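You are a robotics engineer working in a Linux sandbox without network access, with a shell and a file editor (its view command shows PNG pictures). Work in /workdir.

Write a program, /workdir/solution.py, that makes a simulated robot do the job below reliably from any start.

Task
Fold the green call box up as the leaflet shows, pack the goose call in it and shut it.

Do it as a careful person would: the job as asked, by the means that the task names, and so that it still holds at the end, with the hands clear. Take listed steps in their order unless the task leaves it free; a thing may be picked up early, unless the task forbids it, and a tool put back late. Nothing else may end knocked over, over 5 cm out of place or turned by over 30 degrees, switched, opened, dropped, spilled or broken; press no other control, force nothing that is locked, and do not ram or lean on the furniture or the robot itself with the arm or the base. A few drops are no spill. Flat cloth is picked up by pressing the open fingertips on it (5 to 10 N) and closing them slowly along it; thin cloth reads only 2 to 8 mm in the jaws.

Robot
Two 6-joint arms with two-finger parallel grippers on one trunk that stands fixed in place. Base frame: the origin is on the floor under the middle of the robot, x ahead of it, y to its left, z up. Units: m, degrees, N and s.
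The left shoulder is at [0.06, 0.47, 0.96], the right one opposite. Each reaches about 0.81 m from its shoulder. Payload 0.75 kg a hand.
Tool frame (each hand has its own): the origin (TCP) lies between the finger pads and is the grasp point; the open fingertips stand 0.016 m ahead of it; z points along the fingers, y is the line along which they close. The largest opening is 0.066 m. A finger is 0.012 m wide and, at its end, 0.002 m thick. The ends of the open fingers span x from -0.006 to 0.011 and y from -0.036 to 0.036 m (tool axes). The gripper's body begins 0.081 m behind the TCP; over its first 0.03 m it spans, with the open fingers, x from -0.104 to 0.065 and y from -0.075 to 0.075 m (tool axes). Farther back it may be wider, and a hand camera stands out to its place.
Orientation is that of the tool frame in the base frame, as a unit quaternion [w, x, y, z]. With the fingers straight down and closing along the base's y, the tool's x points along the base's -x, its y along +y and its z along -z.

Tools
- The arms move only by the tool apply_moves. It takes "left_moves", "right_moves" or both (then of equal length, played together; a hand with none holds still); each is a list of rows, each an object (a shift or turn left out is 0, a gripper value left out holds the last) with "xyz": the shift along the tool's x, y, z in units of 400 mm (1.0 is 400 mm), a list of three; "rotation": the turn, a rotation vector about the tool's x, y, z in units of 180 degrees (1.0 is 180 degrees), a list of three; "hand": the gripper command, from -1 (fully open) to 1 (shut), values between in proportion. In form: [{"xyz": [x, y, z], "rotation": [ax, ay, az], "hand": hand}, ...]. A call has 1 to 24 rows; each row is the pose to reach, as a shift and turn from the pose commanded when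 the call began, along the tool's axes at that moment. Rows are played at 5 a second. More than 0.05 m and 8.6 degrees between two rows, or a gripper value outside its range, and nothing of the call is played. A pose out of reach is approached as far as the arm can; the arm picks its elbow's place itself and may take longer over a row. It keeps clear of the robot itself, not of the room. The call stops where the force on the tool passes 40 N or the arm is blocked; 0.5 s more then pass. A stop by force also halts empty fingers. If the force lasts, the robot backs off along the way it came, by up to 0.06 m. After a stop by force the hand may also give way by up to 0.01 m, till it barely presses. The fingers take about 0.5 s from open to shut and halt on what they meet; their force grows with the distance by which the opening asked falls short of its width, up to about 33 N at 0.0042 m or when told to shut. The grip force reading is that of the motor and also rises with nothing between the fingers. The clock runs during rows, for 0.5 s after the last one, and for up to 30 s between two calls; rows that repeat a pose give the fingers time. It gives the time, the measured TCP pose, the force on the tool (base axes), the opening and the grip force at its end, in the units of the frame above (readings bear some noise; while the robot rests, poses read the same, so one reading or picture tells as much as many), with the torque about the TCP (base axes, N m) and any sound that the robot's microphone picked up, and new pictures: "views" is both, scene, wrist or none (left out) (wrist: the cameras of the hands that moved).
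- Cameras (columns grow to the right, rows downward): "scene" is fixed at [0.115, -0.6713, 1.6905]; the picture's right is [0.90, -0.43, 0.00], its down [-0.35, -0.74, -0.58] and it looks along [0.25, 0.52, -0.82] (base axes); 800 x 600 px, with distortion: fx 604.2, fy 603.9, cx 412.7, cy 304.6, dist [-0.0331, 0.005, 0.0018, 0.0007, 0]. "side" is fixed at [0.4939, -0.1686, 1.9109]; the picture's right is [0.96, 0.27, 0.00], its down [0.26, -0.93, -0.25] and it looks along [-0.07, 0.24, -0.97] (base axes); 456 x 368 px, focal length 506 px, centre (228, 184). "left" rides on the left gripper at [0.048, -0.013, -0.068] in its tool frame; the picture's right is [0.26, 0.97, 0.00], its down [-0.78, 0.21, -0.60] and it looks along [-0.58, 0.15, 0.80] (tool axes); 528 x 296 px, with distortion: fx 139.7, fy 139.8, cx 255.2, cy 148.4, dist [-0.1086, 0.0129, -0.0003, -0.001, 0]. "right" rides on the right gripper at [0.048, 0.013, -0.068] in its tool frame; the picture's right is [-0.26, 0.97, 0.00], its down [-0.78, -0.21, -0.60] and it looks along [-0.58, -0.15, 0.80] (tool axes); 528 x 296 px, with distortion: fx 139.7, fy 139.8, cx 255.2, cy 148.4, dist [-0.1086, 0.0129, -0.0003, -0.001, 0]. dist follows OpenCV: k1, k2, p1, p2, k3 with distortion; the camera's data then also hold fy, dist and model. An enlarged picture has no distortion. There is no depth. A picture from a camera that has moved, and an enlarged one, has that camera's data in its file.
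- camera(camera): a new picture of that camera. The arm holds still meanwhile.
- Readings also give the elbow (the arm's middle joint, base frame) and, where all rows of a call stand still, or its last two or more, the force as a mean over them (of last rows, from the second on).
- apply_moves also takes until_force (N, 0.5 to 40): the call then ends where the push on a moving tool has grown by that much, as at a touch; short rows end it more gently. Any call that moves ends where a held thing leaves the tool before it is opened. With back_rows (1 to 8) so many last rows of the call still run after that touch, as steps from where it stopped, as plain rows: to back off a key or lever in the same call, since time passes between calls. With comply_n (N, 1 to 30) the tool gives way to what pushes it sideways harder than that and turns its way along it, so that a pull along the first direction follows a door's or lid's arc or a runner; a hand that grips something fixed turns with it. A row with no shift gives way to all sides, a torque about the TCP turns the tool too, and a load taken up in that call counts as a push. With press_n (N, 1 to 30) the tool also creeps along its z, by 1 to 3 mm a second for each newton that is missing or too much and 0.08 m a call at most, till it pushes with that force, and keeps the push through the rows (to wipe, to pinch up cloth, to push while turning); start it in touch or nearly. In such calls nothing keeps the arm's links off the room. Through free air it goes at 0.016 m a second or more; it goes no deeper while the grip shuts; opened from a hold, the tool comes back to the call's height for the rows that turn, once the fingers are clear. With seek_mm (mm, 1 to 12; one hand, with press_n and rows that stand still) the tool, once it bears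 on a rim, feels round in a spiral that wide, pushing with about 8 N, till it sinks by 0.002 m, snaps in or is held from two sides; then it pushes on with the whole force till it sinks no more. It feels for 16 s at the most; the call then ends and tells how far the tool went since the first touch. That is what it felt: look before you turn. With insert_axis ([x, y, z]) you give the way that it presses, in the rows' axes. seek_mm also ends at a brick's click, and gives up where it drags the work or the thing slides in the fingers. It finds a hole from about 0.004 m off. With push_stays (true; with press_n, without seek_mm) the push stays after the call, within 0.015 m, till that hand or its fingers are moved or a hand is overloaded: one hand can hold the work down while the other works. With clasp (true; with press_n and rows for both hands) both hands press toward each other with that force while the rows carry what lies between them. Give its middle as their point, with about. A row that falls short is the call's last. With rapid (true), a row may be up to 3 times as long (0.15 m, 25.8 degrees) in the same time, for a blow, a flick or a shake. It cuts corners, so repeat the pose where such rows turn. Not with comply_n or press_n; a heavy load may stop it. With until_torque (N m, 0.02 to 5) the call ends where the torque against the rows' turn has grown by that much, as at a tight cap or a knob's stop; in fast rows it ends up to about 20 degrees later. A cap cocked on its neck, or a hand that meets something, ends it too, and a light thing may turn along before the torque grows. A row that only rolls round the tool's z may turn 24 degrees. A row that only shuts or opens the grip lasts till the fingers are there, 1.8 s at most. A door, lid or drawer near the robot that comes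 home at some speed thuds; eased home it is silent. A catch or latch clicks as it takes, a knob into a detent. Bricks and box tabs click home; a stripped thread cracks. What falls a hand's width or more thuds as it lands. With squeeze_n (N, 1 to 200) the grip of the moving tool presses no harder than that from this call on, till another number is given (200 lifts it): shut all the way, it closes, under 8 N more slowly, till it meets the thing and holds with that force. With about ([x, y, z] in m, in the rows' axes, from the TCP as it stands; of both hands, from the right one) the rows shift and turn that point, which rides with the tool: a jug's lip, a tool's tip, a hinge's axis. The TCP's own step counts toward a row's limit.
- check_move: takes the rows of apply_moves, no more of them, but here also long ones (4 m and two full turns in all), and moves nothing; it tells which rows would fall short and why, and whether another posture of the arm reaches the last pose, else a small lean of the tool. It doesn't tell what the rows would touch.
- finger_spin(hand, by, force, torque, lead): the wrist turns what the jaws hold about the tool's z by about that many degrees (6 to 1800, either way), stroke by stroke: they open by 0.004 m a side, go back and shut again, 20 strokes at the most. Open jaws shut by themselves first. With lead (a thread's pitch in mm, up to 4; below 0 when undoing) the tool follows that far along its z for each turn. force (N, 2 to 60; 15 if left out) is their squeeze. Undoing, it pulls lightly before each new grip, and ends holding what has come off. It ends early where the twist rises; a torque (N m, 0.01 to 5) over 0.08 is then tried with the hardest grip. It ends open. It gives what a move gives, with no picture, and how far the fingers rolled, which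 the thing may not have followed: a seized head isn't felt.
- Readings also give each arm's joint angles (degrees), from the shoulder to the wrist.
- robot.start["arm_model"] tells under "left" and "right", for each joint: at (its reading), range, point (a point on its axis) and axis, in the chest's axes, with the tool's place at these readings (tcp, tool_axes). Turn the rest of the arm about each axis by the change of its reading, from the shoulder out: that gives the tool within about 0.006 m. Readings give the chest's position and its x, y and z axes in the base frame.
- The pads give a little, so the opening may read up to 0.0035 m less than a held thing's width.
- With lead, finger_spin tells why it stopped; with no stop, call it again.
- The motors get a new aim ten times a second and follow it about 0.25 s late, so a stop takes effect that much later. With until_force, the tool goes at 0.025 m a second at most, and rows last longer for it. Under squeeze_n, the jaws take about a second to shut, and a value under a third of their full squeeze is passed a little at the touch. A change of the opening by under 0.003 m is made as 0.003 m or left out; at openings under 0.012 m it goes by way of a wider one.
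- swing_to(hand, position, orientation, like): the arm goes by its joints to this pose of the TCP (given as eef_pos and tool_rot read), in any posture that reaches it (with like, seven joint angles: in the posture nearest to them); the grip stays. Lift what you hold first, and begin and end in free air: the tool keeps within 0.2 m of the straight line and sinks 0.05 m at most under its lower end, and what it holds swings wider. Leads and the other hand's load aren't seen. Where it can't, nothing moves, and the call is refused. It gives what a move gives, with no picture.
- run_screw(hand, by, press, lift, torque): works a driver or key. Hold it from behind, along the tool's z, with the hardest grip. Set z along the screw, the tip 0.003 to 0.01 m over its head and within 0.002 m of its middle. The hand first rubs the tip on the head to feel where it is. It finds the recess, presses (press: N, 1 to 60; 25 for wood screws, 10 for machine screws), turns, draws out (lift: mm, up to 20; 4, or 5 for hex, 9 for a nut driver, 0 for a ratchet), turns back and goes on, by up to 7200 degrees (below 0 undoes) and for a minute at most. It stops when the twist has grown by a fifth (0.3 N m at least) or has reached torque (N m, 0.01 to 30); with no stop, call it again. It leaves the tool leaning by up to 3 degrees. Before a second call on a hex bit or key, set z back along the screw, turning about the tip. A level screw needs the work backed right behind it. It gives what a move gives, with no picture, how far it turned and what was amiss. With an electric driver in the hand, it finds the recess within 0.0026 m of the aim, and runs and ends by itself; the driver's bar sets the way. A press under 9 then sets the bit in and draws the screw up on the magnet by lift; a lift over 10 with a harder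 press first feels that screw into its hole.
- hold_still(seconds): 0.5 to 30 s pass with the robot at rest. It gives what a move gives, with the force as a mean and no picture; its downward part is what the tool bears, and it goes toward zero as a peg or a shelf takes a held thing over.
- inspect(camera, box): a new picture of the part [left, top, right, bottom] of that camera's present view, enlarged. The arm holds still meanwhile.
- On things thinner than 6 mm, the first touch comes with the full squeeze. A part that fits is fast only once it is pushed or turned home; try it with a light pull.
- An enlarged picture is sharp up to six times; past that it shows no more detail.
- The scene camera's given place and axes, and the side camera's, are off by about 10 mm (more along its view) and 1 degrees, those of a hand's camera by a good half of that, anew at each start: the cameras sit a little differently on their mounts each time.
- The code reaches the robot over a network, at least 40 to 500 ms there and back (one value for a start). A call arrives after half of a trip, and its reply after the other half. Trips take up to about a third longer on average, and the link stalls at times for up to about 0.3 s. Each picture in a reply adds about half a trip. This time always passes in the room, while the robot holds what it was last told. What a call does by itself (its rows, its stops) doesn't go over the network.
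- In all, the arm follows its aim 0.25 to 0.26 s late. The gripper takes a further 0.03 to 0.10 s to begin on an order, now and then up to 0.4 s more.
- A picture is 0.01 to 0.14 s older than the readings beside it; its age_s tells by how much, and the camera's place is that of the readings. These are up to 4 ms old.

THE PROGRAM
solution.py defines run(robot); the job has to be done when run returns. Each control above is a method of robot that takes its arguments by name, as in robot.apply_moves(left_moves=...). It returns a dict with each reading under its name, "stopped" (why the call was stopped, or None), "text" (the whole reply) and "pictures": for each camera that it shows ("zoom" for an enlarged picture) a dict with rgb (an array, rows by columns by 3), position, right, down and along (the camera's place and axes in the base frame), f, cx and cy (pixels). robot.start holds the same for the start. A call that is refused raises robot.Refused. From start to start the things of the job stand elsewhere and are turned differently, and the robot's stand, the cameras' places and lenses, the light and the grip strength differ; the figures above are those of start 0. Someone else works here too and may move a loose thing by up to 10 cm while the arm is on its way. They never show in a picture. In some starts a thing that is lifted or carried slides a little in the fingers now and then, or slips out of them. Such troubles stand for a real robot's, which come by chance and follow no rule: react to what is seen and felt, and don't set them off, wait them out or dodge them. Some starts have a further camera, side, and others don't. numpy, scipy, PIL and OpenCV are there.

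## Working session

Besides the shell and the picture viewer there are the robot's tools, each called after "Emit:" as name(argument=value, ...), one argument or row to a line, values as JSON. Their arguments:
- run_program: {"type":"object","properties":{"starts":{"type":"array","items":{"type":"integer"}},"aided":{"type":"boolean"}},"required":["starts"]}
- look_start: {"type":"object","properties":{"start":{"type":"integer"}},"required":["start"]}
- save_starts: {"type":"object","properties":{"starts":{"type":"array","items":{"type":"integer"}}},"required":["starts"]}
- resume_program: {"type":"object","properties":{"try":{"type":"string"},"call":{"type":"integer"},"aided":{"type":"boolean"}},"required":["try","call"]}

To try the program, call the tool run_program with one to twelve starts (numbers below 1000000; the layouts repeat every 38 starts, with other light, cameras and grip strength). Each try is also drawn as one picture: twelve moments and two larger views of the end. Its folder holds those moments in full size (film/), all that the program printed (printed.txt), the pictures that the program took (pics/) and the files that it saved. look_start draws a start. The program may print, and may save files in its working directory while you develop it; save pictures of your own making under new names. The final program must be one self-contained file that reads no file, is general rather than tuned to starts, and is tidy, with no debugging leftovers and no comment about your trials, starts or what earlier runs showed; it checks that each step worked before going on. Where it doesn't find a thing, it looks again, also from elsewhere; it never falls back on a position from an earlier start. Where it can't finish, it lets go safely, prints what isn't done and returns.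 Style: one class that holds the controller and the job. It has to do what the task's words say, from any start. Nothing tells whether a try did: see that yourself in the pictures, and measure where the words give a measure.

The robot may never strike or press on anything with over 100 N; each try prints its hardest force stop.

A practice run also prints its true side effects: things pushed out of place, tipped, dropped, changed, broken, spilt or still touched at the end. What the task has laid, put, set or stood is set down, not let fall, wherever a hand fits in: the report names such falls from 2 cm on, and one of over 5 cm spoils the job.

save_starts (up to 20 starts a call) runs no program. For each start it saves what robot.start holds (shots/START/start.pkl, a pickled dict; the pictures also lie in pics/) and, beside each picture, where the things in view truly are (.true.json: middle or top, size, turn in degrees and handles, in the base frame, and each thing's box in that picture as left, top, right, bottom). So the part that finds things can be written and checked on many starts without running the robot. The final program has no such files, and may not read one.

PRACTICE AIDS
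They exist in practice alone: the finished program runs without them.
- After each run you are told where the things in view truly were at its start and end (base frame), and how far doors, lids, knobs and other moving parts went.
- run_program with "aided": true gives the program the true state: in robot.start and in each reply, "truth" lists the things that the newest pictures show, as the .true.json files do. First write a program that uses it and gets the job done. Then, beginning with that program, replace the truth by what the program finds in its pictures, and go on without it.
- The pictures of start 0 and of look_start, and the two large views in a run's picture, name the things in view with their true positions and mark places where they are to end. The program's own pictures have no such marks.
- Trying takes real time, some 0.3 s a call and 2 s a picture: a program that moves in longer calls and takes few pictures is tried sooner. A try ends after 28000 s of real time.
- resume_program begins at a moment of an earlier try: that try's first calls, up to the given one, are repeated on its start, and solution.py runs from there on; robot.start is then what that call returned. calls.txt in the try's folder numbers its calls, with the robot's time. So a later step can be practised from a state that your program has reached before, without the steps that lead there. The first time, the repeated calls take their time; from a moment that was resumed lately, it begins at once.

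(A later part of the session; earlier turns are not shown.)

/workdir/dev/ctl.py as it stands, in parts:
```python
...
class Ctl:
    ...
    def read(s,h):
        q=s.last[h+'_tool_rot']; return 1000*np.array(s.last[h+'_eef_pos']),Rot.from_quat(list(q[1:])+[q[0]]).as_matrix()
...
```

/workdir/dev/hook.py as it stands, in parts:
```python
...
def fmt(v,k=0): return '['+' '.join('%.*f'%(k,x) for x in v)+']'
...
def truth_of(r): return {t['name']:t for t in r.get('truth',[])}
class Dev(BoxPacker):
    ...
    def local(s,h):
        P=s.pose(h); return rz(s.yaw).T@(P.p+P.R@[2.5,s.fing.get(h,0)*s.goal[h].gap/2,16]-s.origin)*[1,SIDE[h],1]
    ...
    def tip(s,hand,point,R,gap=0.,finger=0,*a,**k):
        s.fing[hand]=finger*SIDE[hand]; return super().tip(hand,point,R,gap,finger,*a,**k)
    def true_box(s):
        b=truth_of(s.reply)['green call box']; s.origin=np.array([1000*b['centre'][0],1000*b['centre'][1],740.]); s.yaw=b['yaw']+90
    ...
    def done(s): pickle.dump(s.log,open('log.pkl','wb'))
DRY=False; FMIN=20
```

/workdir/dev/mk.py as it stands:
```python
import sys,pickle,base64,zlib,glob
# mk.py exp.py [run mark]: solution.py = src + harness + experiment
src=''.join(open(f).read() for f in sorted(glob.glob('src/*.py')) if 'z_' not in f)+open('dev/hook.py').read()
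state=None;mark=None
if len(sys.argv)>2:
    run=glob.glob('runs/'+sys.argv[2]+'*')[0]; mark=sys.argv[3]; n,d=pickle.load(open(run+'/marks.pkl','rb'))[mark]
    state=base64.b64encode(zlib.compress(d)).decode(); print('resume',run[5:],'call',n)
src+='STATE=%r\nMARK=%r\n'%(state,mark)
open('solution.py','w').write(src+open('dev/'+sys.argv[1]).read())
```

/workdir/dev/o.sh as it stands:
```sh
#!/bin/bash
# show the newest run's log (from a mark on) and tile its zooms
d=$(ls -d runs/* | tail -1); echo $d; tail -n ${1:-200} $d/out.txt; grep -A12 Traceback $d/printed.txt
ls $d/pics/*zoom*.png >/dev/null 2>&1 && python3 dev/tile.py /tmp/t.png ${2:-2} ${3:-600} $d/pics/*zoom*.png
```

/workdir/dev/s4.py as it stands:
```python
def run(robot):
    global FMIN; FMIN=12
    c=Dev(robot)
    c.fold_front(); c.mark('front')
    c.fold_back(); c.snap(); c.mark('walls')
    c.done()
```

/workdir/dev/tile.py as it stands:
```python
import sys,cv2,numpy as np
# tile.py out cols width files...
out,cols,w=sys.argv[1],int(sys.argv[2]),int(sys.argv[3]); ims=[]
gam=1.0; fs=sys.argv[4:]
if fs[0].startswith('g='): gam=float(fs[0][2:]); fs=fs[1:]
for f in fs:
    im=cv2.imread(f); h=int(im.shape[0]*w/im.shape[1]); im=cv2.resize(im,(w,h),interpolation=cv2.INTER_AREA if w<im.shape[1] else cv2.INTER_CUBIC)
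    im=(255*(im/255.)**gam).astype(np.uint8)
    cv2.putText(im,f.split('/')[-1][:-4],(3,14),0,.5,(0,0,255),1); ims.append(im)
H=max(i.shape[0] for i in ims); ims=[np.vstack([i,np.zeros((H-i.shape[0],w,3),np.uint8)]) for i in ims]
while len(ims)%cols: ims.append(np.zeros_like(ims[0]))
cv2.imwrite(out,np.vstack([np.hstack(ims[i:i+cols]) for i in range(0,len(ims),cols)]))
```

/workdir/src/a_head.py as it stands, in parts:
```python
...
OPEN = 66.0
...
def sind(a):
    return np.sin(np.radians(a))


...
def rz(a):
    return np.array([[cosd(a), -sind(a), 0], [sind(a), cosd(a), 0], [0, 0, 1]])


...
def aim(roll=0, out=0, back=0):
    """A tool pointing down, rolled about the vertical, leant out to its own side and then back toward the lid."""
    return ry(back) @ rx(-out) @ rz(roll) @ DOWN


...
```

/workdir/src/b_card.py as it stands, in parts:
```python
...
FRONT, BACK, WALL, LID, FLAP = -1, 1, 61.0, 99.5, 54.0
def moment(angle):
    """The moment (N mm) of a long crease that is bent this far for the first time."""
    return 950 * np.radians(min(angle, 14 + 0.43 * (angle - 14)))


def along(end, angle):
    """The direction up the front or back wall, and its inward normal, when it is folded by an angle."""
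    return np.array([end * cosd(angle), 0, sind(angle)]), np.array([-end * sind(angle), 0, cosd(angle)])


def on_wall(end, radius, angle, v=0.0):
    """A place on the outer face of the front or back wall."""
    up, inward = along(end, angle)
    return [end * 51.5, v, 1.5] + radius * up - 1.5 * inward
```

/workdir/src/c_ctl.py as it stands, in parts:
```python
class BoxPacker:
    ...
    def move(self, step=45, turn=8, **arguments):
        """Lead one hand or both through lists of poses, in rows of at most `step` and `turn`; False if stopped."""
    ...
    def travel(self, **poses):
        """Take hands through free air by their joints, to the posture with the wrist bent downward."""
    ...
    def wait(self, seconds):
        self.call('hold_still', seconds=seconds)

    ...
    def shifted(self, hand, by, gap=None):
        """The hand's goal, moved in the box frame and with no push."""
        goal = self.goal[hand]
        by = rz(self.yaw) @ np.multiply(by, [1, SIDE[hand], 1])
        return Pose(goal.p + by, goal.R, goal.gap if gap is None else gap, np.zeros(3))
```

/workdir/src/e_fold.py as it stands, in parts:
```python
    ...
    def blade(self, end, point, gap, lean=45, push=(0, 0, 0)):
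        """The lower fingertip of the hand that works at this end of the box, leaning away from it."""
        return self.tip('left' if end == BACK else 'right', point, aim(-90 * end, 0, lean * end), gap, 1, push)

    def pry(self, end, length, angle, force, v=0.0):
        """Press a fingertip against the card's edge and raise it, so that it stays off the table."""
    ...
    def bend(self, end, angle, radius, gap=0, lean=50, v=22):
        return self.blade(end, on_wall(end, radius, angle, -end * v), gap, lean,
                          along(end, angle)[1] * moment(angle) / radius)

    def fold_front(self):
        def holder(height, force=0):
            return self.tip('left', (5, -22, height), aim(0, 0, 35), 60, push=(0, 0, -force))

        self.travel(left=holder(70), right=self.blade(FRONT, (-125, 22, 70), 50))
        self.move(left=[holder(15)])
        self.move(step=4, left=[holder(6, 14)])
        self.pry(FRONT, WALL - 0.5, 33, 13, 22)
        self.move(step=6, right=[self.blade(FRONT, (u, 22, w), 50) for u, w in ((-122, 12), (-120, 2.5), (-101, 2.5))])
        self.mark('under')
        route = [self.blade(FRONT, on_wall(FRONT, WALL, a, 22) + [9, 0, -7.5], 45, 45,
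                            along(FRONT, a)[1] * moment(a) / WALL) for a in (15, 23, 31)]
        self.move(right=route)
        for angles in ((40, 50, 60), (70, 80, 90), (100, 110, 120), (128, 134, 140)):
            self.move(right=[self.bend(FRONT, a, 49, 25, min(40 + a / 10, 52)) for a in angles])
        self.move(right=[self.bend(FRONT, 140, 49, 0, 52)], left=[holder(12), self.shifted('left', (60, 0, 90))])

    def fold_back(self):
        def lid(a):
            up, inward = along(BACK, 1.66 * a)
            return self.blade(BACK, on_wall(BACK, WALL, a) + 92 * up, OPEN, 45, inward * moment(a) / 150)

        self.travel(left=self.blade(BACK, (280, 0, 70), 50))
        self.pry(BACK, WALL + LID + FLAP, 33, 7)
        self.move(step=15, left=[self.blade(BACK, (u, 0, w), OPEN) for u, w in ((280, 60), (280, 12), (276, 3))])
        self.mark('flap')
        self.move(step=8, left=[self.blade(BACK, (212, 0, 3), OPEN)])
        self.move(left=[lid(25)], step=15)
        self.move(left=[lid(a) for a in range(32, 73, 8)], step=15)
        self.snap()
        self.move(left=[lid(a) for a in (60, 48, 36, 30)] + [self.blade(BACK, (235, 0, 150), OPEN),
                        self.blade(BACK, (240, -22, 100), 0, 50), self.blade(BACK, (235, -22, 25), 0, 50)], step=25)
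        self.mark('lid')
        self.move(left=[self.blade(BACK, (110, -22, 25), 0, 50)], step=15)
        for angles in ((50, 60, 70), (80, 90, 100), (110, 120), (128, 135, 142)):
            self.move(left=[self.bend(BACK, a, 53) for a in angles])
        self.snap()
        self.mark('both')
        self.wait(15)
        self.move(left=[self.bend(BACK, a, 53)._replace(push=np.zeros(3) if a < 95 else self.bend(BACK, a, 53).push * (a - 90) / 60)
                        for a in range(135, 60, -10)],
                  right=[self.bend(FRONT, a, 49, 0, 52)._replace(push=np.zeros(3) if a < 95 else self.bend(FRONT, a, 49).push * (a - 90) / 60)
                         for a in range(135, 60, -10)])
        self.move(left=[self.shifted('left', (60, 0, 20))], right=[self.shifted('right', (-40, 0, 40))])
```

```bash
cd /workdir && dev/o.sh 200 3 500
```

```text
runs/019_start8
#11 L[5 -21 69] e[-0 1 -1] R[-124 23 69] e[1 1 -1] F[7 11 -7] | box=(337,53,742,93)
#12 L[5 -21 14] e[-0 1 -1] |
#13 L[7 -20 5] e[2 2 -1] F[6 3 26] | box=(337,53,741,93)
#14 R[-125 22 12] e[0 0 0] | box=(338,53,741,93)
#15 R[-112 23 3] e[0 0 1] F[-17 -3 -3] |
#16 R[-100 22 37] e[2 -0 3] F[-9 5 -8] | F=36
#17 R[-114 20 35] e[0 -2 0] F[8 10 -10] | F=12
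#18 R[-101 23 2] e[-0 0 -0] |
== under call 18 t=39
#19 R[-93 22 27] e[3 -0 3] F[0 2 -14] | F=36
#20 R[-65 18 54] e[12 -4 11] | F=77
#21 R[-24 -7 61] e[28 -28 10] | F=45
#22 R[-6 -17 35] e[23 -38 -9] |
#23 R[-5 -14 10] e[11 -35 -24] F[-16 -11 14] | F=42
#24 L[67 -24 97] e[2 -2 1] R[-4 -15 8] e[11 -36 -26] g0.0 | F=32 box=(338,55,742,93)
== front call 24 t=48
#25 L[280 -0 70] e[-0 -0 0] |
#26 L[280 3 11] e[1 3 -0] | box=(338,56,742,93)
#27 L[266 1 1] e[-0 1 -0] F[8 5 9] | F=33 box=(342,53,742,94)
#28 L[226 0 116] e[-1 0 1] | B=11 Lid=26 T=8 box=(343,52,742,94,1)
#29 L[239 0 114] e[0 0 -0] F[-4 -10 -7] | B=-1 F=36 Lid=5 T=0 box=(341,56,742,93)
#30 L[276 2 2] e[0 2 -1] |
== flap call 30 t=62
#31 L[237 -1 1] e[25 -1 -2] | B=0 F=35 Lid=9 box=(342,56,742,93) stopped in row 7 (left hand): the force on the tool passed its limit at 40 N (the readings are from after the stop); the commanded pose is now the measured one
#32 L[179 -4 91] e[3 -3 4] | B=15 F=38 Lo=1 Lid=21 Ro=1 T=2 box=(343,55,746,92,5)
#33 L[26 -1 144] e[-1 -0 5] | B=88 F=39 Lid=15 T=-5 box=(343,54,746,92,5)
#35 L[236 -24 29] e[1 -2 4] g0.0 | B=39 F=35 Lid=9 T=-1 box=(343,55,741,92)
== lid call 35 t=75
#36 L[112 -26 29] e[2 -4 4] g0.0 | B=50 F=36 Lo=0 Lid=10 Ro=0 box=(344,54,744,91,3)
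#37 L[59 -19 64] e[-12 3 13] g0.0 | B=79 F=37 Lo=1 Lid=9 box=(343,54,746,92,5)
#38 L[28 -10 63] e[-15 11 9] g0.0 F[10 6 6] | B=109 box=(343,54,746,91,5)
#39 L[18 -11 49] e[-9 10 1] g0.0 F[12 6 9] | B=126 F=32 Lo=0 Lid=-5 box=(345,53,741,91)
#40 L[4 -14 39] e[-6 8 4] g0.0 F[18 9 24] | B=140 Lbe=-4 Lid=-30 Rbe=-4 box=(348,50,741,91)
== both call 41 t=83
#42 | B=145 F=30 Lbe=-20 Lid=-37 Rbe=-20
#43 L[75 -25 55] e[0 -3 6] g0.0 R[-73 25 51] e[1 3 5] g0.0 F[8 9 -8] | B=83 F=34 Lbe=-8 Lid=-18 Rbe=-8 box=(349,42,742,91)
#44 L[135 -25 73] e[-1 -3 4] g0.0 R[-114 26 90] e[-0 4 5] g0.0 F[6 9 -7] |
== walls call 45 t=103
```

View /tmp/t.png

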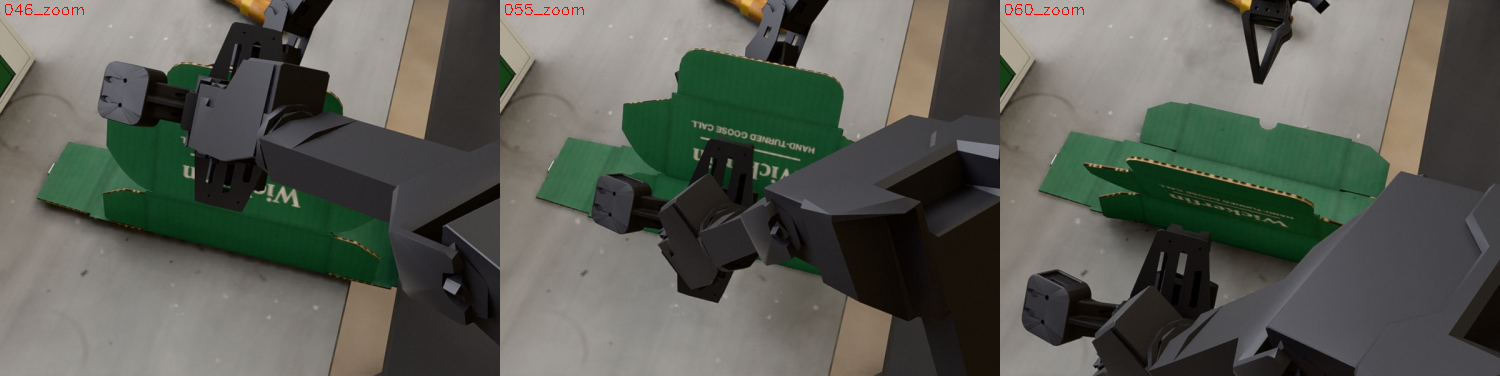

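```bash
cd /workdir && python3 - <<'EOF'
s=open('src/b_card.py').read()
s=s.replace("return 950 * np.radians","return 480 * np.radians")
open('src/b_card.py','w').write(s)
s=open('src/e_fold.py').read()
s=s.replace("self.pry(FRONT, WALL - 0.5, 33, 13, 22)","self.pry(FRONT, WALL - 0.5, 33, 11, 22)")
s=s.replace("self.bend(FRONT, a, 49","self.bend(FRONT, a, 44").replace("self.bend(FRONT, 140, 49","self.bend(FRONT, 140, 44")
s=s.replace("self.pry(BACK, WALL + LID + FLAP, 33, 7)","self.pry(BACK, WALL + LID + FLAP, 33, 5)")
s=s.replace("""        self.move(step=8, left=[self.blade(BACK, (212, 0, 3), OPEN)])
        self.move(left=[lid(25)], step=15)
""","""        self.move(step=8, left=[self.blade(BACK, (252, 0, 3), OPEN)])
        self.move(left=[self.blade(BACK, (238, 0, 60), OPEN), lid(25)], step=15)
""").replace("range(32, 73, 8)","range(32, 65, 8)").replace("(60, 48, 36, 30)","(52, 40, 30)")
s=s.replace("        self.wait(15)\n","        self.wait(15); self.wait(15)\n")
open('src/e_fold.py','w').write(s)
EOF
python3 dev/mk.py s4.py 018 turned
```

```text
resume 018_start8 call 10
```

Emit:
resume_program(
  try="018_start8",
  call=10,
  aided=true,
)

```text
start 8: the program ran to its end; ended at 118 s after 36 calls; force stops 0; side effects: none; picture: runs/020_start8/film.png
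truly, at the start (base frame, m): green call box middle [0.348, 0.035, 0.741], turned -90.0 degrees; goose call middle [0.434, -0.28, 0.756], turned -23.0 degrees; green call box inside top [0.352, 0.035, 0.743], turned -90.0 degrees; green call box left outer wall middle [0.348, 0.164, 0.741], turned to -0.0 degrees (shut 90.0, open 0.0); green call box left front ear middle [0.267, 0.153, 0.741], turned to -0.0 degrees (shut 90.0, open 0.0); green call box left wall top middle [0.348, 0.198, 0.741], turned to -0.0 degrees (shut 90.0, open 0.0); green call box left back ear middle [0.428, 0.152, 0.741], turned to 0.0 degrees (shut 90.0, open 0.0); green call box front wall middle [0.266, 0.035, 0.741], turned to 0.0 degrees (shut 90.0, open 0.0); green call box left inner wall middle [0.348, 0.231, 0.741], turned to -0.0 degrees (shut 90.0, open 0.0); green call box right inner wall middle [0.347, -0.161, 0.741], turned to -0.0 degrees (shut 90.0, open 0.0); green call box right wall top middle [0.347, -0.128, 0.741], turned to -0.0 degrees (shut 90.0, open 0.0); green call box back wall middle [0.43, 0.035, 0.741], turned to -0.0 degrees (shut 90.0, open 0.0); green call box right outer wall middle [0.347, -0.094, 0.741], turned to -0.0 degrees (shut 90.0, open 0.0); green call box right front ear middle [0.267, -0.082, 0.741], turned to -0.0 degrees (shut 90.0, open 0.0); green call box left lid wing middle [0.51, 0.144, 0.741], turned to 0.0 degrees (shut 90.0, open 0.0); green call box right back ear middle [0.428, -0.083, 0.741], turned to 0.0 degrees (shut 90.0, open 0.0)
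truly, at the end (base frame, m): green call box middle [0.345, 0.038, 0.742], turned 5.0 degrees; goose call middle [0.434, -0.28, 0.756], turned -23.0 degrees; green call box inside top [0.345, 0.042, 0.743], turned 5.0 degrees; green call box lid middle [0.331, 0.2, 0.742], turned to 0.0 degrees (shut 90.0, open 0.0); green call box front wall middle [0.353, -0.043, 0.745], turned to 5.9 degrees (shut 90.0, open 0.0); green call box tuck flap middle [0.324, 0.277, 0.742], turned to -0.0 degrees (shut 90.0, open 0.0); green call box back wall middle [0.338, 0.12, 0.742], turned to -0.0 degrees (shut 90.0, open 0.0); green call box right lid wing middle [0.44, 0.21, 0.742], turned to 0.2 degrees (shut 90.0, open 0.0); green call box right front ear middle [0.469, -0.031, 0.744], turned to 0.0 degrees (shut 90.0, open 0.0); green call box right back ear middle [0.455, 0.129, 0.742], turned to 0.6 degrees (shut 90.0, open 0.0); green call box left lid wing middle [0.222, 0.19, 0.742], turned to 0.2 degrees (shut 90.0, open 0.0); green call box left front ear middle [0.235, -0.052, 0.745], turned to 0.2 degrees (shut 90.0, open 0.0); green call box left back ear middle [0.221, 0.108, 0.742], turned to 0.6 degrees (shut 90.0, open 0.0); green call box right outer wall middle [0.474, 0.05, 0.742], turned to 0.1 degrees (shut 90.0, open 0.0); green call box left outer wall middle [0.217, 0.027, 0.742], turned to 0.1 degrees (shut 90.0, open 0.0); green call box right wall top middle [0.507, 0.053, 0.742], turned to -0.1 degrees (shut 90.0, open 0.0)
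truly, parts that move: green call box left outer wall turns from 90 (shut) to 0 (open) degrees: -0 at the start, -0 to 0.6 on the way, 0.1 at the end; green call box left front ear turns from 90 (shut) to 0 (open) degrees: -0 at the start, -0 to 0.2 on the way, 0.2 at the end; green call box left wall top turns from 90 (shut) to 0 (open) degrees: -0 at the start, -0.1 to -0 on the way, -0.1 at the end; green call box left back ear turns from 90 (shut) to 0 (open) degrees: 0 at the start, 0 to 0.6 on the way, 0.6 at the end; green call box front wall turns from 90 (shut) to 0 (open) degrees: 0 at the start, 0 to 14.4 on the way, 5.9 at the end; green call box left inner wall turns from 90 (shut) to 0 (open) degrees: -0 at the start, -0.1 to -0 on the way, -0.1 at the end; green call box right inner wall turns from 90 (shut) to 0 (open) degrees: -0 at the start, -0 to -0 on the way, -0 at the end; green call box right wall top turns from 90 (shut) to 0 (open) degrees: -0 at the start, -0.1 to -0 on the way, -0.1 at the end
```

```bash
cd /workdir && dev/o.sh 200 3 500
```

```text
runs/020_start8
#11 L[5 -21 69] e[-0 1 -1] R[-124 23 69] e[1 1 -1] F[7 11 -7] | box=(337,53,742,93)
#12 L[5 -21 14] e[-0 1 -1] |
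#13 L[7 -20 5] e[2 2 -1] F[6 3 26] | box=(337,53,741,93)
#14 R[-125 22 12] e[-0 0 0] | box=(338,53,741,93)
#15 R[-112 23 1] e[0 1 0] F[-12 1 -5] |
#16 R[-86 4 36] e[16 -19 1] |
#17 R[-116 22 35] e[-1 -0 0] F[7 11 -10] |
#18 R[-111 25 2] e[-10 3 -1] F[-23 -16 16] | box=(338,53,741,94)
== under call 18 t=39
#19 R[-108 25 18] e[-12 4 -7] F[-10 -2 -11] | F=14 box=(339,54,741,94)
#20 R[-60 13 49] e[14 -9 10] | F=6 Lbe=1 Lo=1 Rbe=1 box=(344,58,741,96)
#21 R[-38 7 51] e[15 -15 5] |
#22 R[-17 0 36] e[13 -21 -5] |
#23 R[-12 1 15] e[7 -20 -16] |
#24 L[67 -24 97] e[2 -2 1] F[-8 -8 -6] R[-13 0 15] e[6 -21 -16] g0.0 | box=(344,58,742,96)
== front call 24 t=48
#25 L[280 -1 71] e[-0 -1 1] |
#26 L[280 3 12] e[1 3 0] |
#27 L[260 5 1] e[-5 5 -0] | Lo=0 box=(345,48,742,95)
#28 L[222 4 115] e[-4 4 0] | box=(345,47,742,95)
#29 L[239 1 114] e[1 1 -1] |
#30 L[276 2 2] e[0 1 -1] |
== flap call 30 t=62
#31 L[251 1 2] e[-1 1 -1] | box=(345,38,741,95)
#32 L[175 0 88] e[-1 0 1] | box=(345,38,742,95)
#33 L[52 2 145] e[-2 2 1] |
#35 L[235 -21 25] e[0 1 -0] g0.0 |
== lid call 35 t=74
#36 L[111 -22 24] e[1 0 -1] g0.0 |
#37 L[61 -16 56] e[-10 6 5] g0.0 |
#38 L[33 -12 57] e[-11 10 3] g0.0 |
#39 L[18 -10 45] e[-9 11 -3] g0.0 |
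#40 L[8 -8 25] e[-3 13 -10] g0.0 |
== both call 41 t=82
#42 |
#43 |
#44 L[74 -21 49] e[-1 1 0] g0.0 R[-72 22 41] e[-1 0 0] g0.0 F[8 9 -9] |
#45 L[134 -22 69] e[-2 -0 -0] g0.0 R[-112 25 82] e[-0 3 1] g0.0 F[7 9 -7] |
== walls call 46 t=118
```

```bash
cd /workdir && cat > dev/s5.py <<'EOF'
def run(robot):
    global FMIN, say; FMIN=0
    c=Dev(robot); loud=say; say=lambda *a:None
    hold=lambda w,f=0:c.tip('left',(5,-22,w),aim(0,0,35),60,push=(0,0,-f))
    c.travel(left=hold(70),right=c.blade(FRONT,(-125,22,70),50))
    c.move(left=[hold(15)]); c.move(step=4,left=[hold(6,14)])
    F=lambda:truth_of(c.reply)['green call box front wall']['now']
    for Fr,da,dn,lean in ((11,3,2,45),(11,1.5,2,45),(8,3,2,45),(8,1.5,2,45),(14,3,2,45),(14,1.5,2,45),(18,3,2,45),(18,1.5,2,45),(11,3,5,45),(14,3,5,45),(11,3,2,30),(14,3,2,30),(14,1.5,5,30),(11,3,2,52),(14,3,2,52),(11,0,2,45),(14,0,2,45)):
        if not DRY: c.true_box()
        B=lambda p,push=(0,0,0):c.blade(FRONT,p,56,lean,push)
        w=2*sind(lean); edge=np.array([-112,22,w])
        c.move(right=[B(edge+[-13,0,10])])
        c.move(step=3,right=[B(edge+[-g,0,0],[f,0,-dn]) for g,f in((8,0),(1,2),(0,Fr/2),(0,Fr))])
        o='Fr%d da%.1f dn%d lean%d: %s F%s %.1f'%(Fr,da,dn,lean,fmt(c.local('right'),1),fmt(rz(c.yaw).T@c.reply['right_wrist_force']),0 if DRY else F())
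        P=[]
        for a in np.arange(0,12.1,da or 1.5):
            up,n=along(FRONT,a); P.append(B(on_wall(FRONT,60.5,a,22)+w*n,n*moment(a)/60-Fr*up))
        for part in ([P] if da else [[p] for p in P]):
            c.move(right=part); o+=' -> %s %.1f'%(fmt(c.local('right'),1),0 if DRY else F())
        loud(o)
        c.move(right=[c.shifted('right',(-12,0,0))])
    c.done()
EOF
python3 dev/mk.py s5.py 018 turned; python3 dev/dry.py | tail -5
```

```text
resume 018_start8 call 10
  #65 {'right jump': -20}
time 126 calls 87
```

Emit:
resume_program(
  try="018_start8",
  call=10,
  aided=true,
)

```text
start 8: the program ran to its end; ended at 159 s after 87 calls; force stops 0; side effects: call box is still touched; picture: runs/021_start8/film.png
truly, at the start (base frame, m): green call box middle [0.348, 0.035, 0.741], turned -90.0 degrees; goose call middle [0.434, -0.28, 0.756], turned -23.0 degrees; green call box inside top [0.352, 0.035, 0.743], turned -90.0 degrees; green call box left outer wall middle [0.348, 0.164, 0.741], turned to -0.0 degrees (shut 90.0, open 0.0); green call box left front ear middle [0.267, 0.153, 0.741], turned to -0.0 degrees (shut 90.0, open 0.0); green call box left wall top middle [0.348, 0.198, 0.741], turned to -0.0 degrees (shut 90.0, open 0.0); green call box left back ear middle [0.428, 0.152, 0.741], turned to 0.0 degrees (shut 90.0, open 0.0); green call box front wall middle [0.266, 0.035, 0.741], turned to 0.0 degrees (shut 90.0, open 0.0); green call box left inner wall middle [0.348, 0.231, 0.741], turned to -0.0 degrees (shut 90.0, open 0.0); green call box right inner wall middle [0.347, -0.161, 0.741], turned to -0.0 degrees (shut 90.0, open 0.0); green call box right wall top middle [0.347, -0.128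, 0.741], turned to -0.0 degrees (shut 90.0, open 0.0); green call box back wall middle [0.43, 0.035, 0.741], turned to -0.0 degrees (shut 90.0, open 0.0); green call box right outer wall middle [0.347, -0.094, 0.741], turned to -0.0 degrees (shut 90.0, open 0.0); green call box right front ear middle [0.267, -0.082, 0.741], turned to -0.0 degrees (shut 90.0, open 0.0); green call box left lid wing middle [0.51, 0.144, 0.741], turned to 0.0 degrees (shut 90.0, open 0.0); green call box right back ear middle [0.428, -0.083, 0.741], turned to 0.0 degrees (shut 90.0, open 0.0)
truly, at the end (base frame, m): green call box middle [0.339, 0.053, 0.741], turned 4.0 degrees; goose call middle [0.434, -0.28, 0.756], turned -23.0 degrees; green call box inside top [0.339, 0.057, 0.743], turned 4.0 degrees; green call box front wall middle [0.344, -0.028, 0.742], turned to 0.4 degrees (shut 90.0, open 0.0); green call box back wall middle [0.334, 0.135, 0.741], turned to 0.0 degrees (shut 90.0, open 0.0); green call box right front ear middle [0.462, -0.02, 0.742], turned to 0.0 degrees (shut 90.0, open 0.0); green call box right outer wall middle [0.468, 0.061, 0.742], turned to 0.0 degrees (shut 90.0, open 0.0); green call box right back ear middle [0.451, 0.141, 0.742], turned to 0.2 degrees (shut 90.0, open 0.0); green call box right wall top middle [0.502, 0.064, 0.742], turned to -0.0 degrees (shut 90.0, open 0.0); green call box lid middle [0.329, 0.215, 0.742], turned to -0.0 degrees (shut 90.0, open 0.0); green call box left outer wall middle [0.21, 0.045, 0.742], turned to 0.1 degrees (shut 90.0, open 0.0); green call box left back ear middle [0.217, 0.126, 0.742], turned to 0.2 degrees (shut 90.0, open 0.0); green call box left front ear middle [0.227, -0.035, 0.742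], turned to 0.2 degrees (shut 90.0, open 0.0); green call box right lid wing middle [0.438, 0.222, 0.742], turned to 0.2 degrees (shut 90.0, open 0.0); green call box right inner wall middle [0.535, 0.066, 0.742], turned to -0.0 degrees (shut 90.0, open 0.0); green call box left wall top middle [0.177, 0.043, 0.742], turned to -0.0 degrees (shut 90.0, open 0.0)
truly, parts that move: green call box left outer wall turns from 90 (shut) to 0 (open) degrees: -0 at the start, -0 to 0.1 on the way, 0.1 at the end; green call box left front ear turns from 90 (shut) to 0 (open) degrees: -0 at the start, -0 to 0.2 on the way, 0.2 at the end; green call box left wall top turns from 90 (shut) to 0 (open) degrees: -0 at the start, -0 to -0 on the way, -0 at the end; green call box left back ear turns from 90 (shut) to 0 (open) degrees: 0 at the start, 0 to 0.2 on the way, 0.2 at the end; green call box front wall turns from 90 (shut) to 0 (open) degrees: 0 at the start, 0 to 9.9 on the way, 0.4 at the end; green call box left inner wall turns from 90 (shut) to 0 (open) degrees: -0 at the start, -0 to -0 on the way, -0 at the end; green call box right inner wall turns from 90 (shut) to 0 (open) degrees: -0 at the start, -0 to -0 on the way, -0 at the end; green call box right wall top turns from 90 (shut) to 0 (open) degrees: -0 at the start, -0 to -0 on the way, -0 at the end
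```

```bash
cd /workdir && dev/o.sh 200 3 500
```

```text
runs/021_start8
Fr11 da3.0 dn2 lean45: [-111.8 21.7 1.8] F[-9 -4 -7] 0.0 -> [-110.6 22.0 12.5] 9.5
Fr11 da1.5 dn2 lean45: [-111.7 22.4 1.3] F[-8 -2 -7] 0.0 -> [-110.6 21.7 12.1] 9.1
Fr8 da3.0 dn2 lean45: [-112.0 22.2 1.2] F[-8 2 -6] 0.0 -> [-110.9 21.6 12.0] 9.0
Fr8 da1.5 dn2 lean45: [-112.1 23.9 1.8] F[-5 -4 -7] 0.0 -> [-97.0 7.0 16.5] 0.1
Fr14 da3.0 dn2 lean45: [-110.6 21.9 2.1] F[-15 3 -5] 0.0 -> [-98.8 7.8 16.2] 0.0
Fr14 da1.5 dn2 lean45: [-110.7 22.4 2.7] F[-13 -0 -3] 0.1 -> [-90.3 -3.0 16.7] 0.0
Fr18 da3.0 dn2 lean45: [-110.6 22.0 2.4] F[-15 -2 -7] 0.0 -> [-109.8 22.2 12.0] 9.0
Fr18 da1.5 dn2 lean45: [-110.5 21.4 2.8] F[-19 3 -5] 0.3 -> [-109.4 21.1 12.4] 9.7
Fr11 da3.0 dn5 lean45: [-111.8 24.7 0.9] F[-7 -5 -5] 0.0 -> [-110.9 24.5 12.7] 9.9
Fr14 da3.0 dn5 lean45: [-111.8 22.0 1.8] F[-12 -1 -4] 0.0 -> [-110.8 22.2 11.1] 8.6
Fr11 da3.0 dn2 lean30: [-111.7 21.6 1.3] F[-15 5 -4] 1.0 -> [-88.8 4.0 20.2] 0.4
Fr14 da3.0 dn2 lean30: [-111.4 20.4 2.7] F[-14 2 -5] 0.4 -> [-110.4 20.6 12.3] 9.8
Fr14 da1.5 dn5 lean30: [-111.3 21.0 2.2] F[-14 2 -1] 0.1 -> [-110.7 21.1 9.9] 7.4
Fr11 da3.0 dn2 lean52: [-111.6 24.2 2.1] F[-7 -4 -4] 0.0 -> [-110.8 23.6 12.4] 9.3
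Fr14 da3.0 dn2 lean52: [-111.5 21.6 2.9] F[-16 4 -4] 0.0 -> [-110.8 21.6 11.9] 8.6
Fr11 da0.0 dn2 lean45: [-111.4 23.1 1.0] F[-9 -1 -6] 0.0 -> [-111.3 22.3 1.5] 0.0 -> [-111.5 22.4 2.9] 0.5 -> [-111.5 22.6 3.4] 1.3 -> [-111.1 22.7 4.3] 1.9 -> [-110.9 22.8 6.3] 3.5 -> [-110.8 22.5 7.8] 5.2 -> [-110.4 22.6 9.7] 6.9 -> [-110.3 22.9 11.4] 8.5 -> [-110.1 22.9 12.3] 9.5
Fr14 da0.0 dn2 lean45: [-111.3 22.0 3.1] F[-18 5 -3] 0.4 -> [-111.1 21.9 3.3] 0.5 -> [-111.0 22.1 3.8] 1.0 -> [-110.9 22.2 4.2] 1.3 -> [-110.9 22.2 4.8] 1.9 -> [-110.8 22.1 6.4] 3.5 -> [-110.8 22.2 7.3] 4.0 -> [-110.7 22.2 7.6] 4.6 -> [-87.0 2.3 19.2] 0.4 -> [-84.4 0.8 21.0] 0.4
```

```bash
cd /workdir && python3 - <<'EOF'
s=open('dev/s5.py').read()
i=s.index("    for Fr,da,dn,lean in"); j=s.index("        if not DRY: c.true_box()")
s=s[:i]+"    for Fr,da,dn,lean in [(Fr,4,dn,lean) for lean in (45,25) for dn in (6,10) for Fr in (8,11,14) for k in range(2)]:\n"+s[j:]
s=s.replace("c.move(step=3,right=[B(edge+[-g,0,0],[f,0,-dn]) for g,f in((8,0),(1,2),(0,Fr/2),(0,Fr))])","c.move(step=4,right=[B(edge+[-g,0,0],[f,0,-d]) for g,f,d in((6,0,1),(0,2,2),(0,3,dn),(0,Fr/2+dn/2,dn),(0,Fr+dn/2,dn))])")
s=s.replace("        c.move(right=[B(edge+[-13,0,10])])\n","        c.move(right=[c.shifted('right',(-12,0,0)),B(edge+[-10,0,8])])\n").replace("        c.move(right=[c.shifted('right',(-12,0,0))])\n","")
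s=s.replace("        P=[]\n","        P=[B(edge,[Fr+dn/4,0,-dn/2])]\n")
open('dev/s5.py','w').write(s)
EOF
python3 dev/mk.py s5.py 018 turned; python3 dev/dry.py | tail -5
```

```text
resume 018_start8 call 10
time 128 calls 75
```

Emit:
resume_program(
  try="018_start8",
  call=10,
  aided=true,
)

```text
start 8: the program ran to its end; ended at 160 s after 75 calls; force stops 0; side effects: call box is still touched; picture: runs/022_start8/film.png
truly, at the start (base frame, m): green call box middle [0.348, 0.035, 0.741], turned -90.0 degrees; goose call middle [0.434, -0.28, 0.756], turned -23.0 degrees; green call box inside top [0.352, 0.035, 0.743], turned -90.0 degrees; green call box left outer wall middle [0.348, 0.164, 0.741], turned to -0.0 degrees (shut 90.0, open 0.0); green call box left front ear middle [0.267, 0.153, 0.741], turned to -0.0 degrees (shut 90.0, open 0.0); green call box left wall top middle [0.348, 0.198, 0.741], turned to -0.0 degrees (shut 90.0, open 0.0); green call box left back ear middle [0.428, 0.152, 0.741], turned to 0.0 degrees (shut 90.0, open 0.0); green call box front wall middle [0.266, 0.035, 0.741], turned to 0.0 degrees (shut 90.0, open 0.0); green call box left inner wall middle [0.348, 0.231, 0.741], turned to -0.0 degrees (shut 90.0, open 0.0); green call box right inner wall middle [0.347, -0.161, 0.741], turned to -0.0 degrees (shut 90.0, open 0.0); green call box right wall top middle [0.347, -0.128, 0.741], turned to -0.0 degrees (shut 90.0, open 0.0); green call box back wall middle [0.43, 0.035, 0.741], turned to -0.0 degrees (shut 90.0, open 0.0); green call box right outer wall middle [0.347, -0.094, 0.741], turned to -0.0 degrees (shut 90.0, open 0.0); green call box right front ear middle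 [0.267, -0.082, 0.741], turned to -0.0 degrees (shut 90.0, open 0.0); green call box left lid wing middle [0.51, 0.144, 0.741], turned to 0.0 degrees (shut 90.0, open 0.0); green call box right back ear middle [0.428, -0.083, 0.741], turned to 0.0 degrees (shut 90.0, open 0.0)
truly, at the end (base frame, m): green call box middle [0.339, 0.053, 0.741], turned 3.0 degrees; goose call middle [0.434, -0.28, 0.756], turned -23.0 degrees; green call box inside top [0.338, 0.057, 0.743], turned 3.0 degrees; green call box front wall middle [0.343, -0.028, 0.741], turned to 0.0 degrees (shut 90.0, open 0.0); green call box back wall middle [0.334, 0.135, 0.741], turned to 0.0 degrees (shut 90.0, open 0.0); green call box right outer wall middle [0.467, 0.061, 0.742], turned to 0.1 degrees (shut 90.0, open 0.0); green call box right back ear middle [0.451, 0.141, 0.742], turned to 0.2 degrees (shut 90.0, open 0.0); green call box left front ear middle [0.226, -0.034, 0.742], turned to 0.2 degrees (shut 90.0, open 0.0); green call box right front ear middle [0.461, -0.02, 0.742], turned to 0.0 degrees (shut 90.0, open 0.0); green call box right wall top middle [0.501, 0.063, 0.742], turned to -0.0 degrees (shut 90.0, open 0.0); green call box lid middle [0.329, 0.216, 0.742], turned to -0.0 degrees (shut 90.0, open 0.0); green call box left outer wall middle [0.21, 0.046, 0.742], turned to 0.1 degrees (shut 90.0, open 0.0); green call box left back ear middle [0.217, 0.127, 0.742], turned to 0.2 degrees (shut 90.0, open 0.0); green call box right lid wing middle [0.438, 0.222, 0.742], turned to 0.2 degrees (shut 90.0, open 0.0); green call box right inner wall middle [0.534, 0.065, 0.742], turned to -0.0 degrees (shut 90.0, open 0.0); green call box left wall top middle [0.176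, 0.044, 0.742], turned to -0.0 degrees (shut 90.0, open 0.0)
truly, parts that move: green call box left outer wall turns from 90 (shut) to 0 (open) degrees: -0 at the start, -0 to 0.1 on the way, 0.1 at the end; green call box left front ear turns from 90 (shut) to 0 (open) degrees: -0 at the start, -0 to 0.2 on the way, 0.2 at the end; green call box left wall top turns from 90 (shut) to 0 (open) degrees: -0 at the start, -0 to -0 on the way, -0 at the end; green call box left back ear turns from 90 (shut) to 0 (open) degrees: 0 at the start, 0 to 0.2 on the way, 0.2 at the end; green call box front wall turns from 90 (shut) to 0 (open) degrees: 0 at the start, 0 to 10.2 on the way, 0 at the end; green call box left inner wall turns from 90 (shut) to 0 (open) degrees: -0 at the start, -0 to -0 on the way, -0 at the end; green call box right inner wall turns from 90 (shut) to 0 (open) degrees: -0 at the start, -0 to -0 on the way, -0 at the end; green call box right wall top turns from 90 (shut) to 0 (open) degrees: -0 at the start, -0 to -0 on the way, -0 at the end
```

```bash
cd /workdir && dev/o.sh 200 3 500
```

```text
runs/022_start8
Fr8 da4.0 dn6 lean45: [-111.8 21.8 1.4] F[-13 3 0] 0.0 -> [-106.7 19.2 14.7] -0.0
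Fr8 da4.0 dn6 lean45: [-111.8 20.9 0.8] F[-9 -1 -4] 0.0 -> [-97.7 5.6 14.9] 0.7
Fr11 da4.0 dn6 lean45: [-111.7 22.6 0.9] F[-14 1 -1] 0.5 -> [-91.0 1.9 16.6] 0.7
Fr11 da4.0 dn6 lean45: [-111.4 21.7 1.4] F[-15 5 -1] 0.9 -> [-90.9 0.9 17.1] 0.3
Fr14 da4.0 dn6 lean45: [-111.3 21.2 1.2] F[-18 4 1] 0.2 -> [-110.2 22.8 11.7] 9.1
Fr14 da4.0 dn6 lean45: [-111.1 22.6 1.8] F[-18 1 0] 0.0 -> [-110.2 22.5 13.1] 10.2
Fr8 da4.0 dn10 lean45: [-111.6 20.0 0.6] F[-13 3 2] 0.0 -> [-108.4 17.7 12.6] -0.0
Fr8 da4.0 dn10 lean45: [-111.6 20.1 0.9] F[-14 6 3] 0.0 -> [-110.2 21.7 12.4] 9.5
Fr11 da4.0 dn10 lean45: [-111.2 21.2 1.1] F[-18 6 4] 0.0 -> [-110.5 23.3 11.0] 8.3
Fr11 da4.0 dn10 lean45: [-111.3 20.8 0.9] F[-16 3 2] 0.0 -> [-92.9 1.3 17.3] 0.0
Fr14 da4.0 dn10 lean45: [-111.1 21.0 0.9] F[-22 5 6] 0.2 -> [-110.5 20.7 9.5] 6.8
Fr14 da4.0 dn10 lean45: [-111.1 19.8 0.9] F[-18 2 2] 0.0 -> [-110.2 21.5 10.7] 8.0
Fr8 da4.0 dn6 lean25: [-111.4 22.1 0.3] F[-13 2 -3] 0.2 -> [-93.1 10.4 19.1] 0.2
Fr8 da4.0 dn6 lean25: [-111.5 21.3 -0.3] F[-11 1 -3] 0.1 -> [-93.3 9.2 18.8] 0.2
Fr11 da4.0 dn6 lean25: [-111.2 21.9 0.7] F[-18 6 -3] 0.4 -> [-87.5 3.9 20.8] 0.0
Fr11 da4.0 dn6 lean25: [-111.3 21.5 -0.1] F[-14 4 -3] 0.1 -> [-89.1 5.5 19.7] 0.0
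Fr14 da4.0 dn6 lean25: [-110.9 23.4 0.2] F[-12 -6 -4] 0.0 -> [-82.2 -0.4 21.2] 0.0
Fr14 da4.0 dn6 lean25: [-110.9 21.9 0.5] F[-20 4 -3] 0.2 -> [-87.3 5.1 20.4] 0.0
Fr8 da4.0 dn10 lean25: [-111.2 22.3 -0.1] F[-11 -0 2] 0.0 -> [-93.6 9.6 19.6] 0.2
Fr8 da4.0 dn10 lean25: [-111.4 21.7 -0.3] F[-7 -5 1] 0.1 -> [-92.6 8.4 19.4] 0.4
Fr11 da4.0 dn10 lean25: [-111.1 21.9 -0.1] F[-13 -2 0] 0.2 -> [-90.1 7.9 19.9] 0.0
Fr11 da4.0 dn10 lean25: [-111.2 21.1 1.0] F[-20 6 2] 0.7 -> [-89.6 7.0 19.6] 0.0
Fr14 da4.0 dn10 lean25: [-110.9 21.2 0.1] F[-15 -1 -0] 0.0 -> [-104.8 19.0 13.5] 0.0
Fr14 da4.0 dn10 lean25: [-110.7 21.3 0.1] F[-23 7 2] 0.1 -> [-87.4 4.0 20.9] 0.0
```

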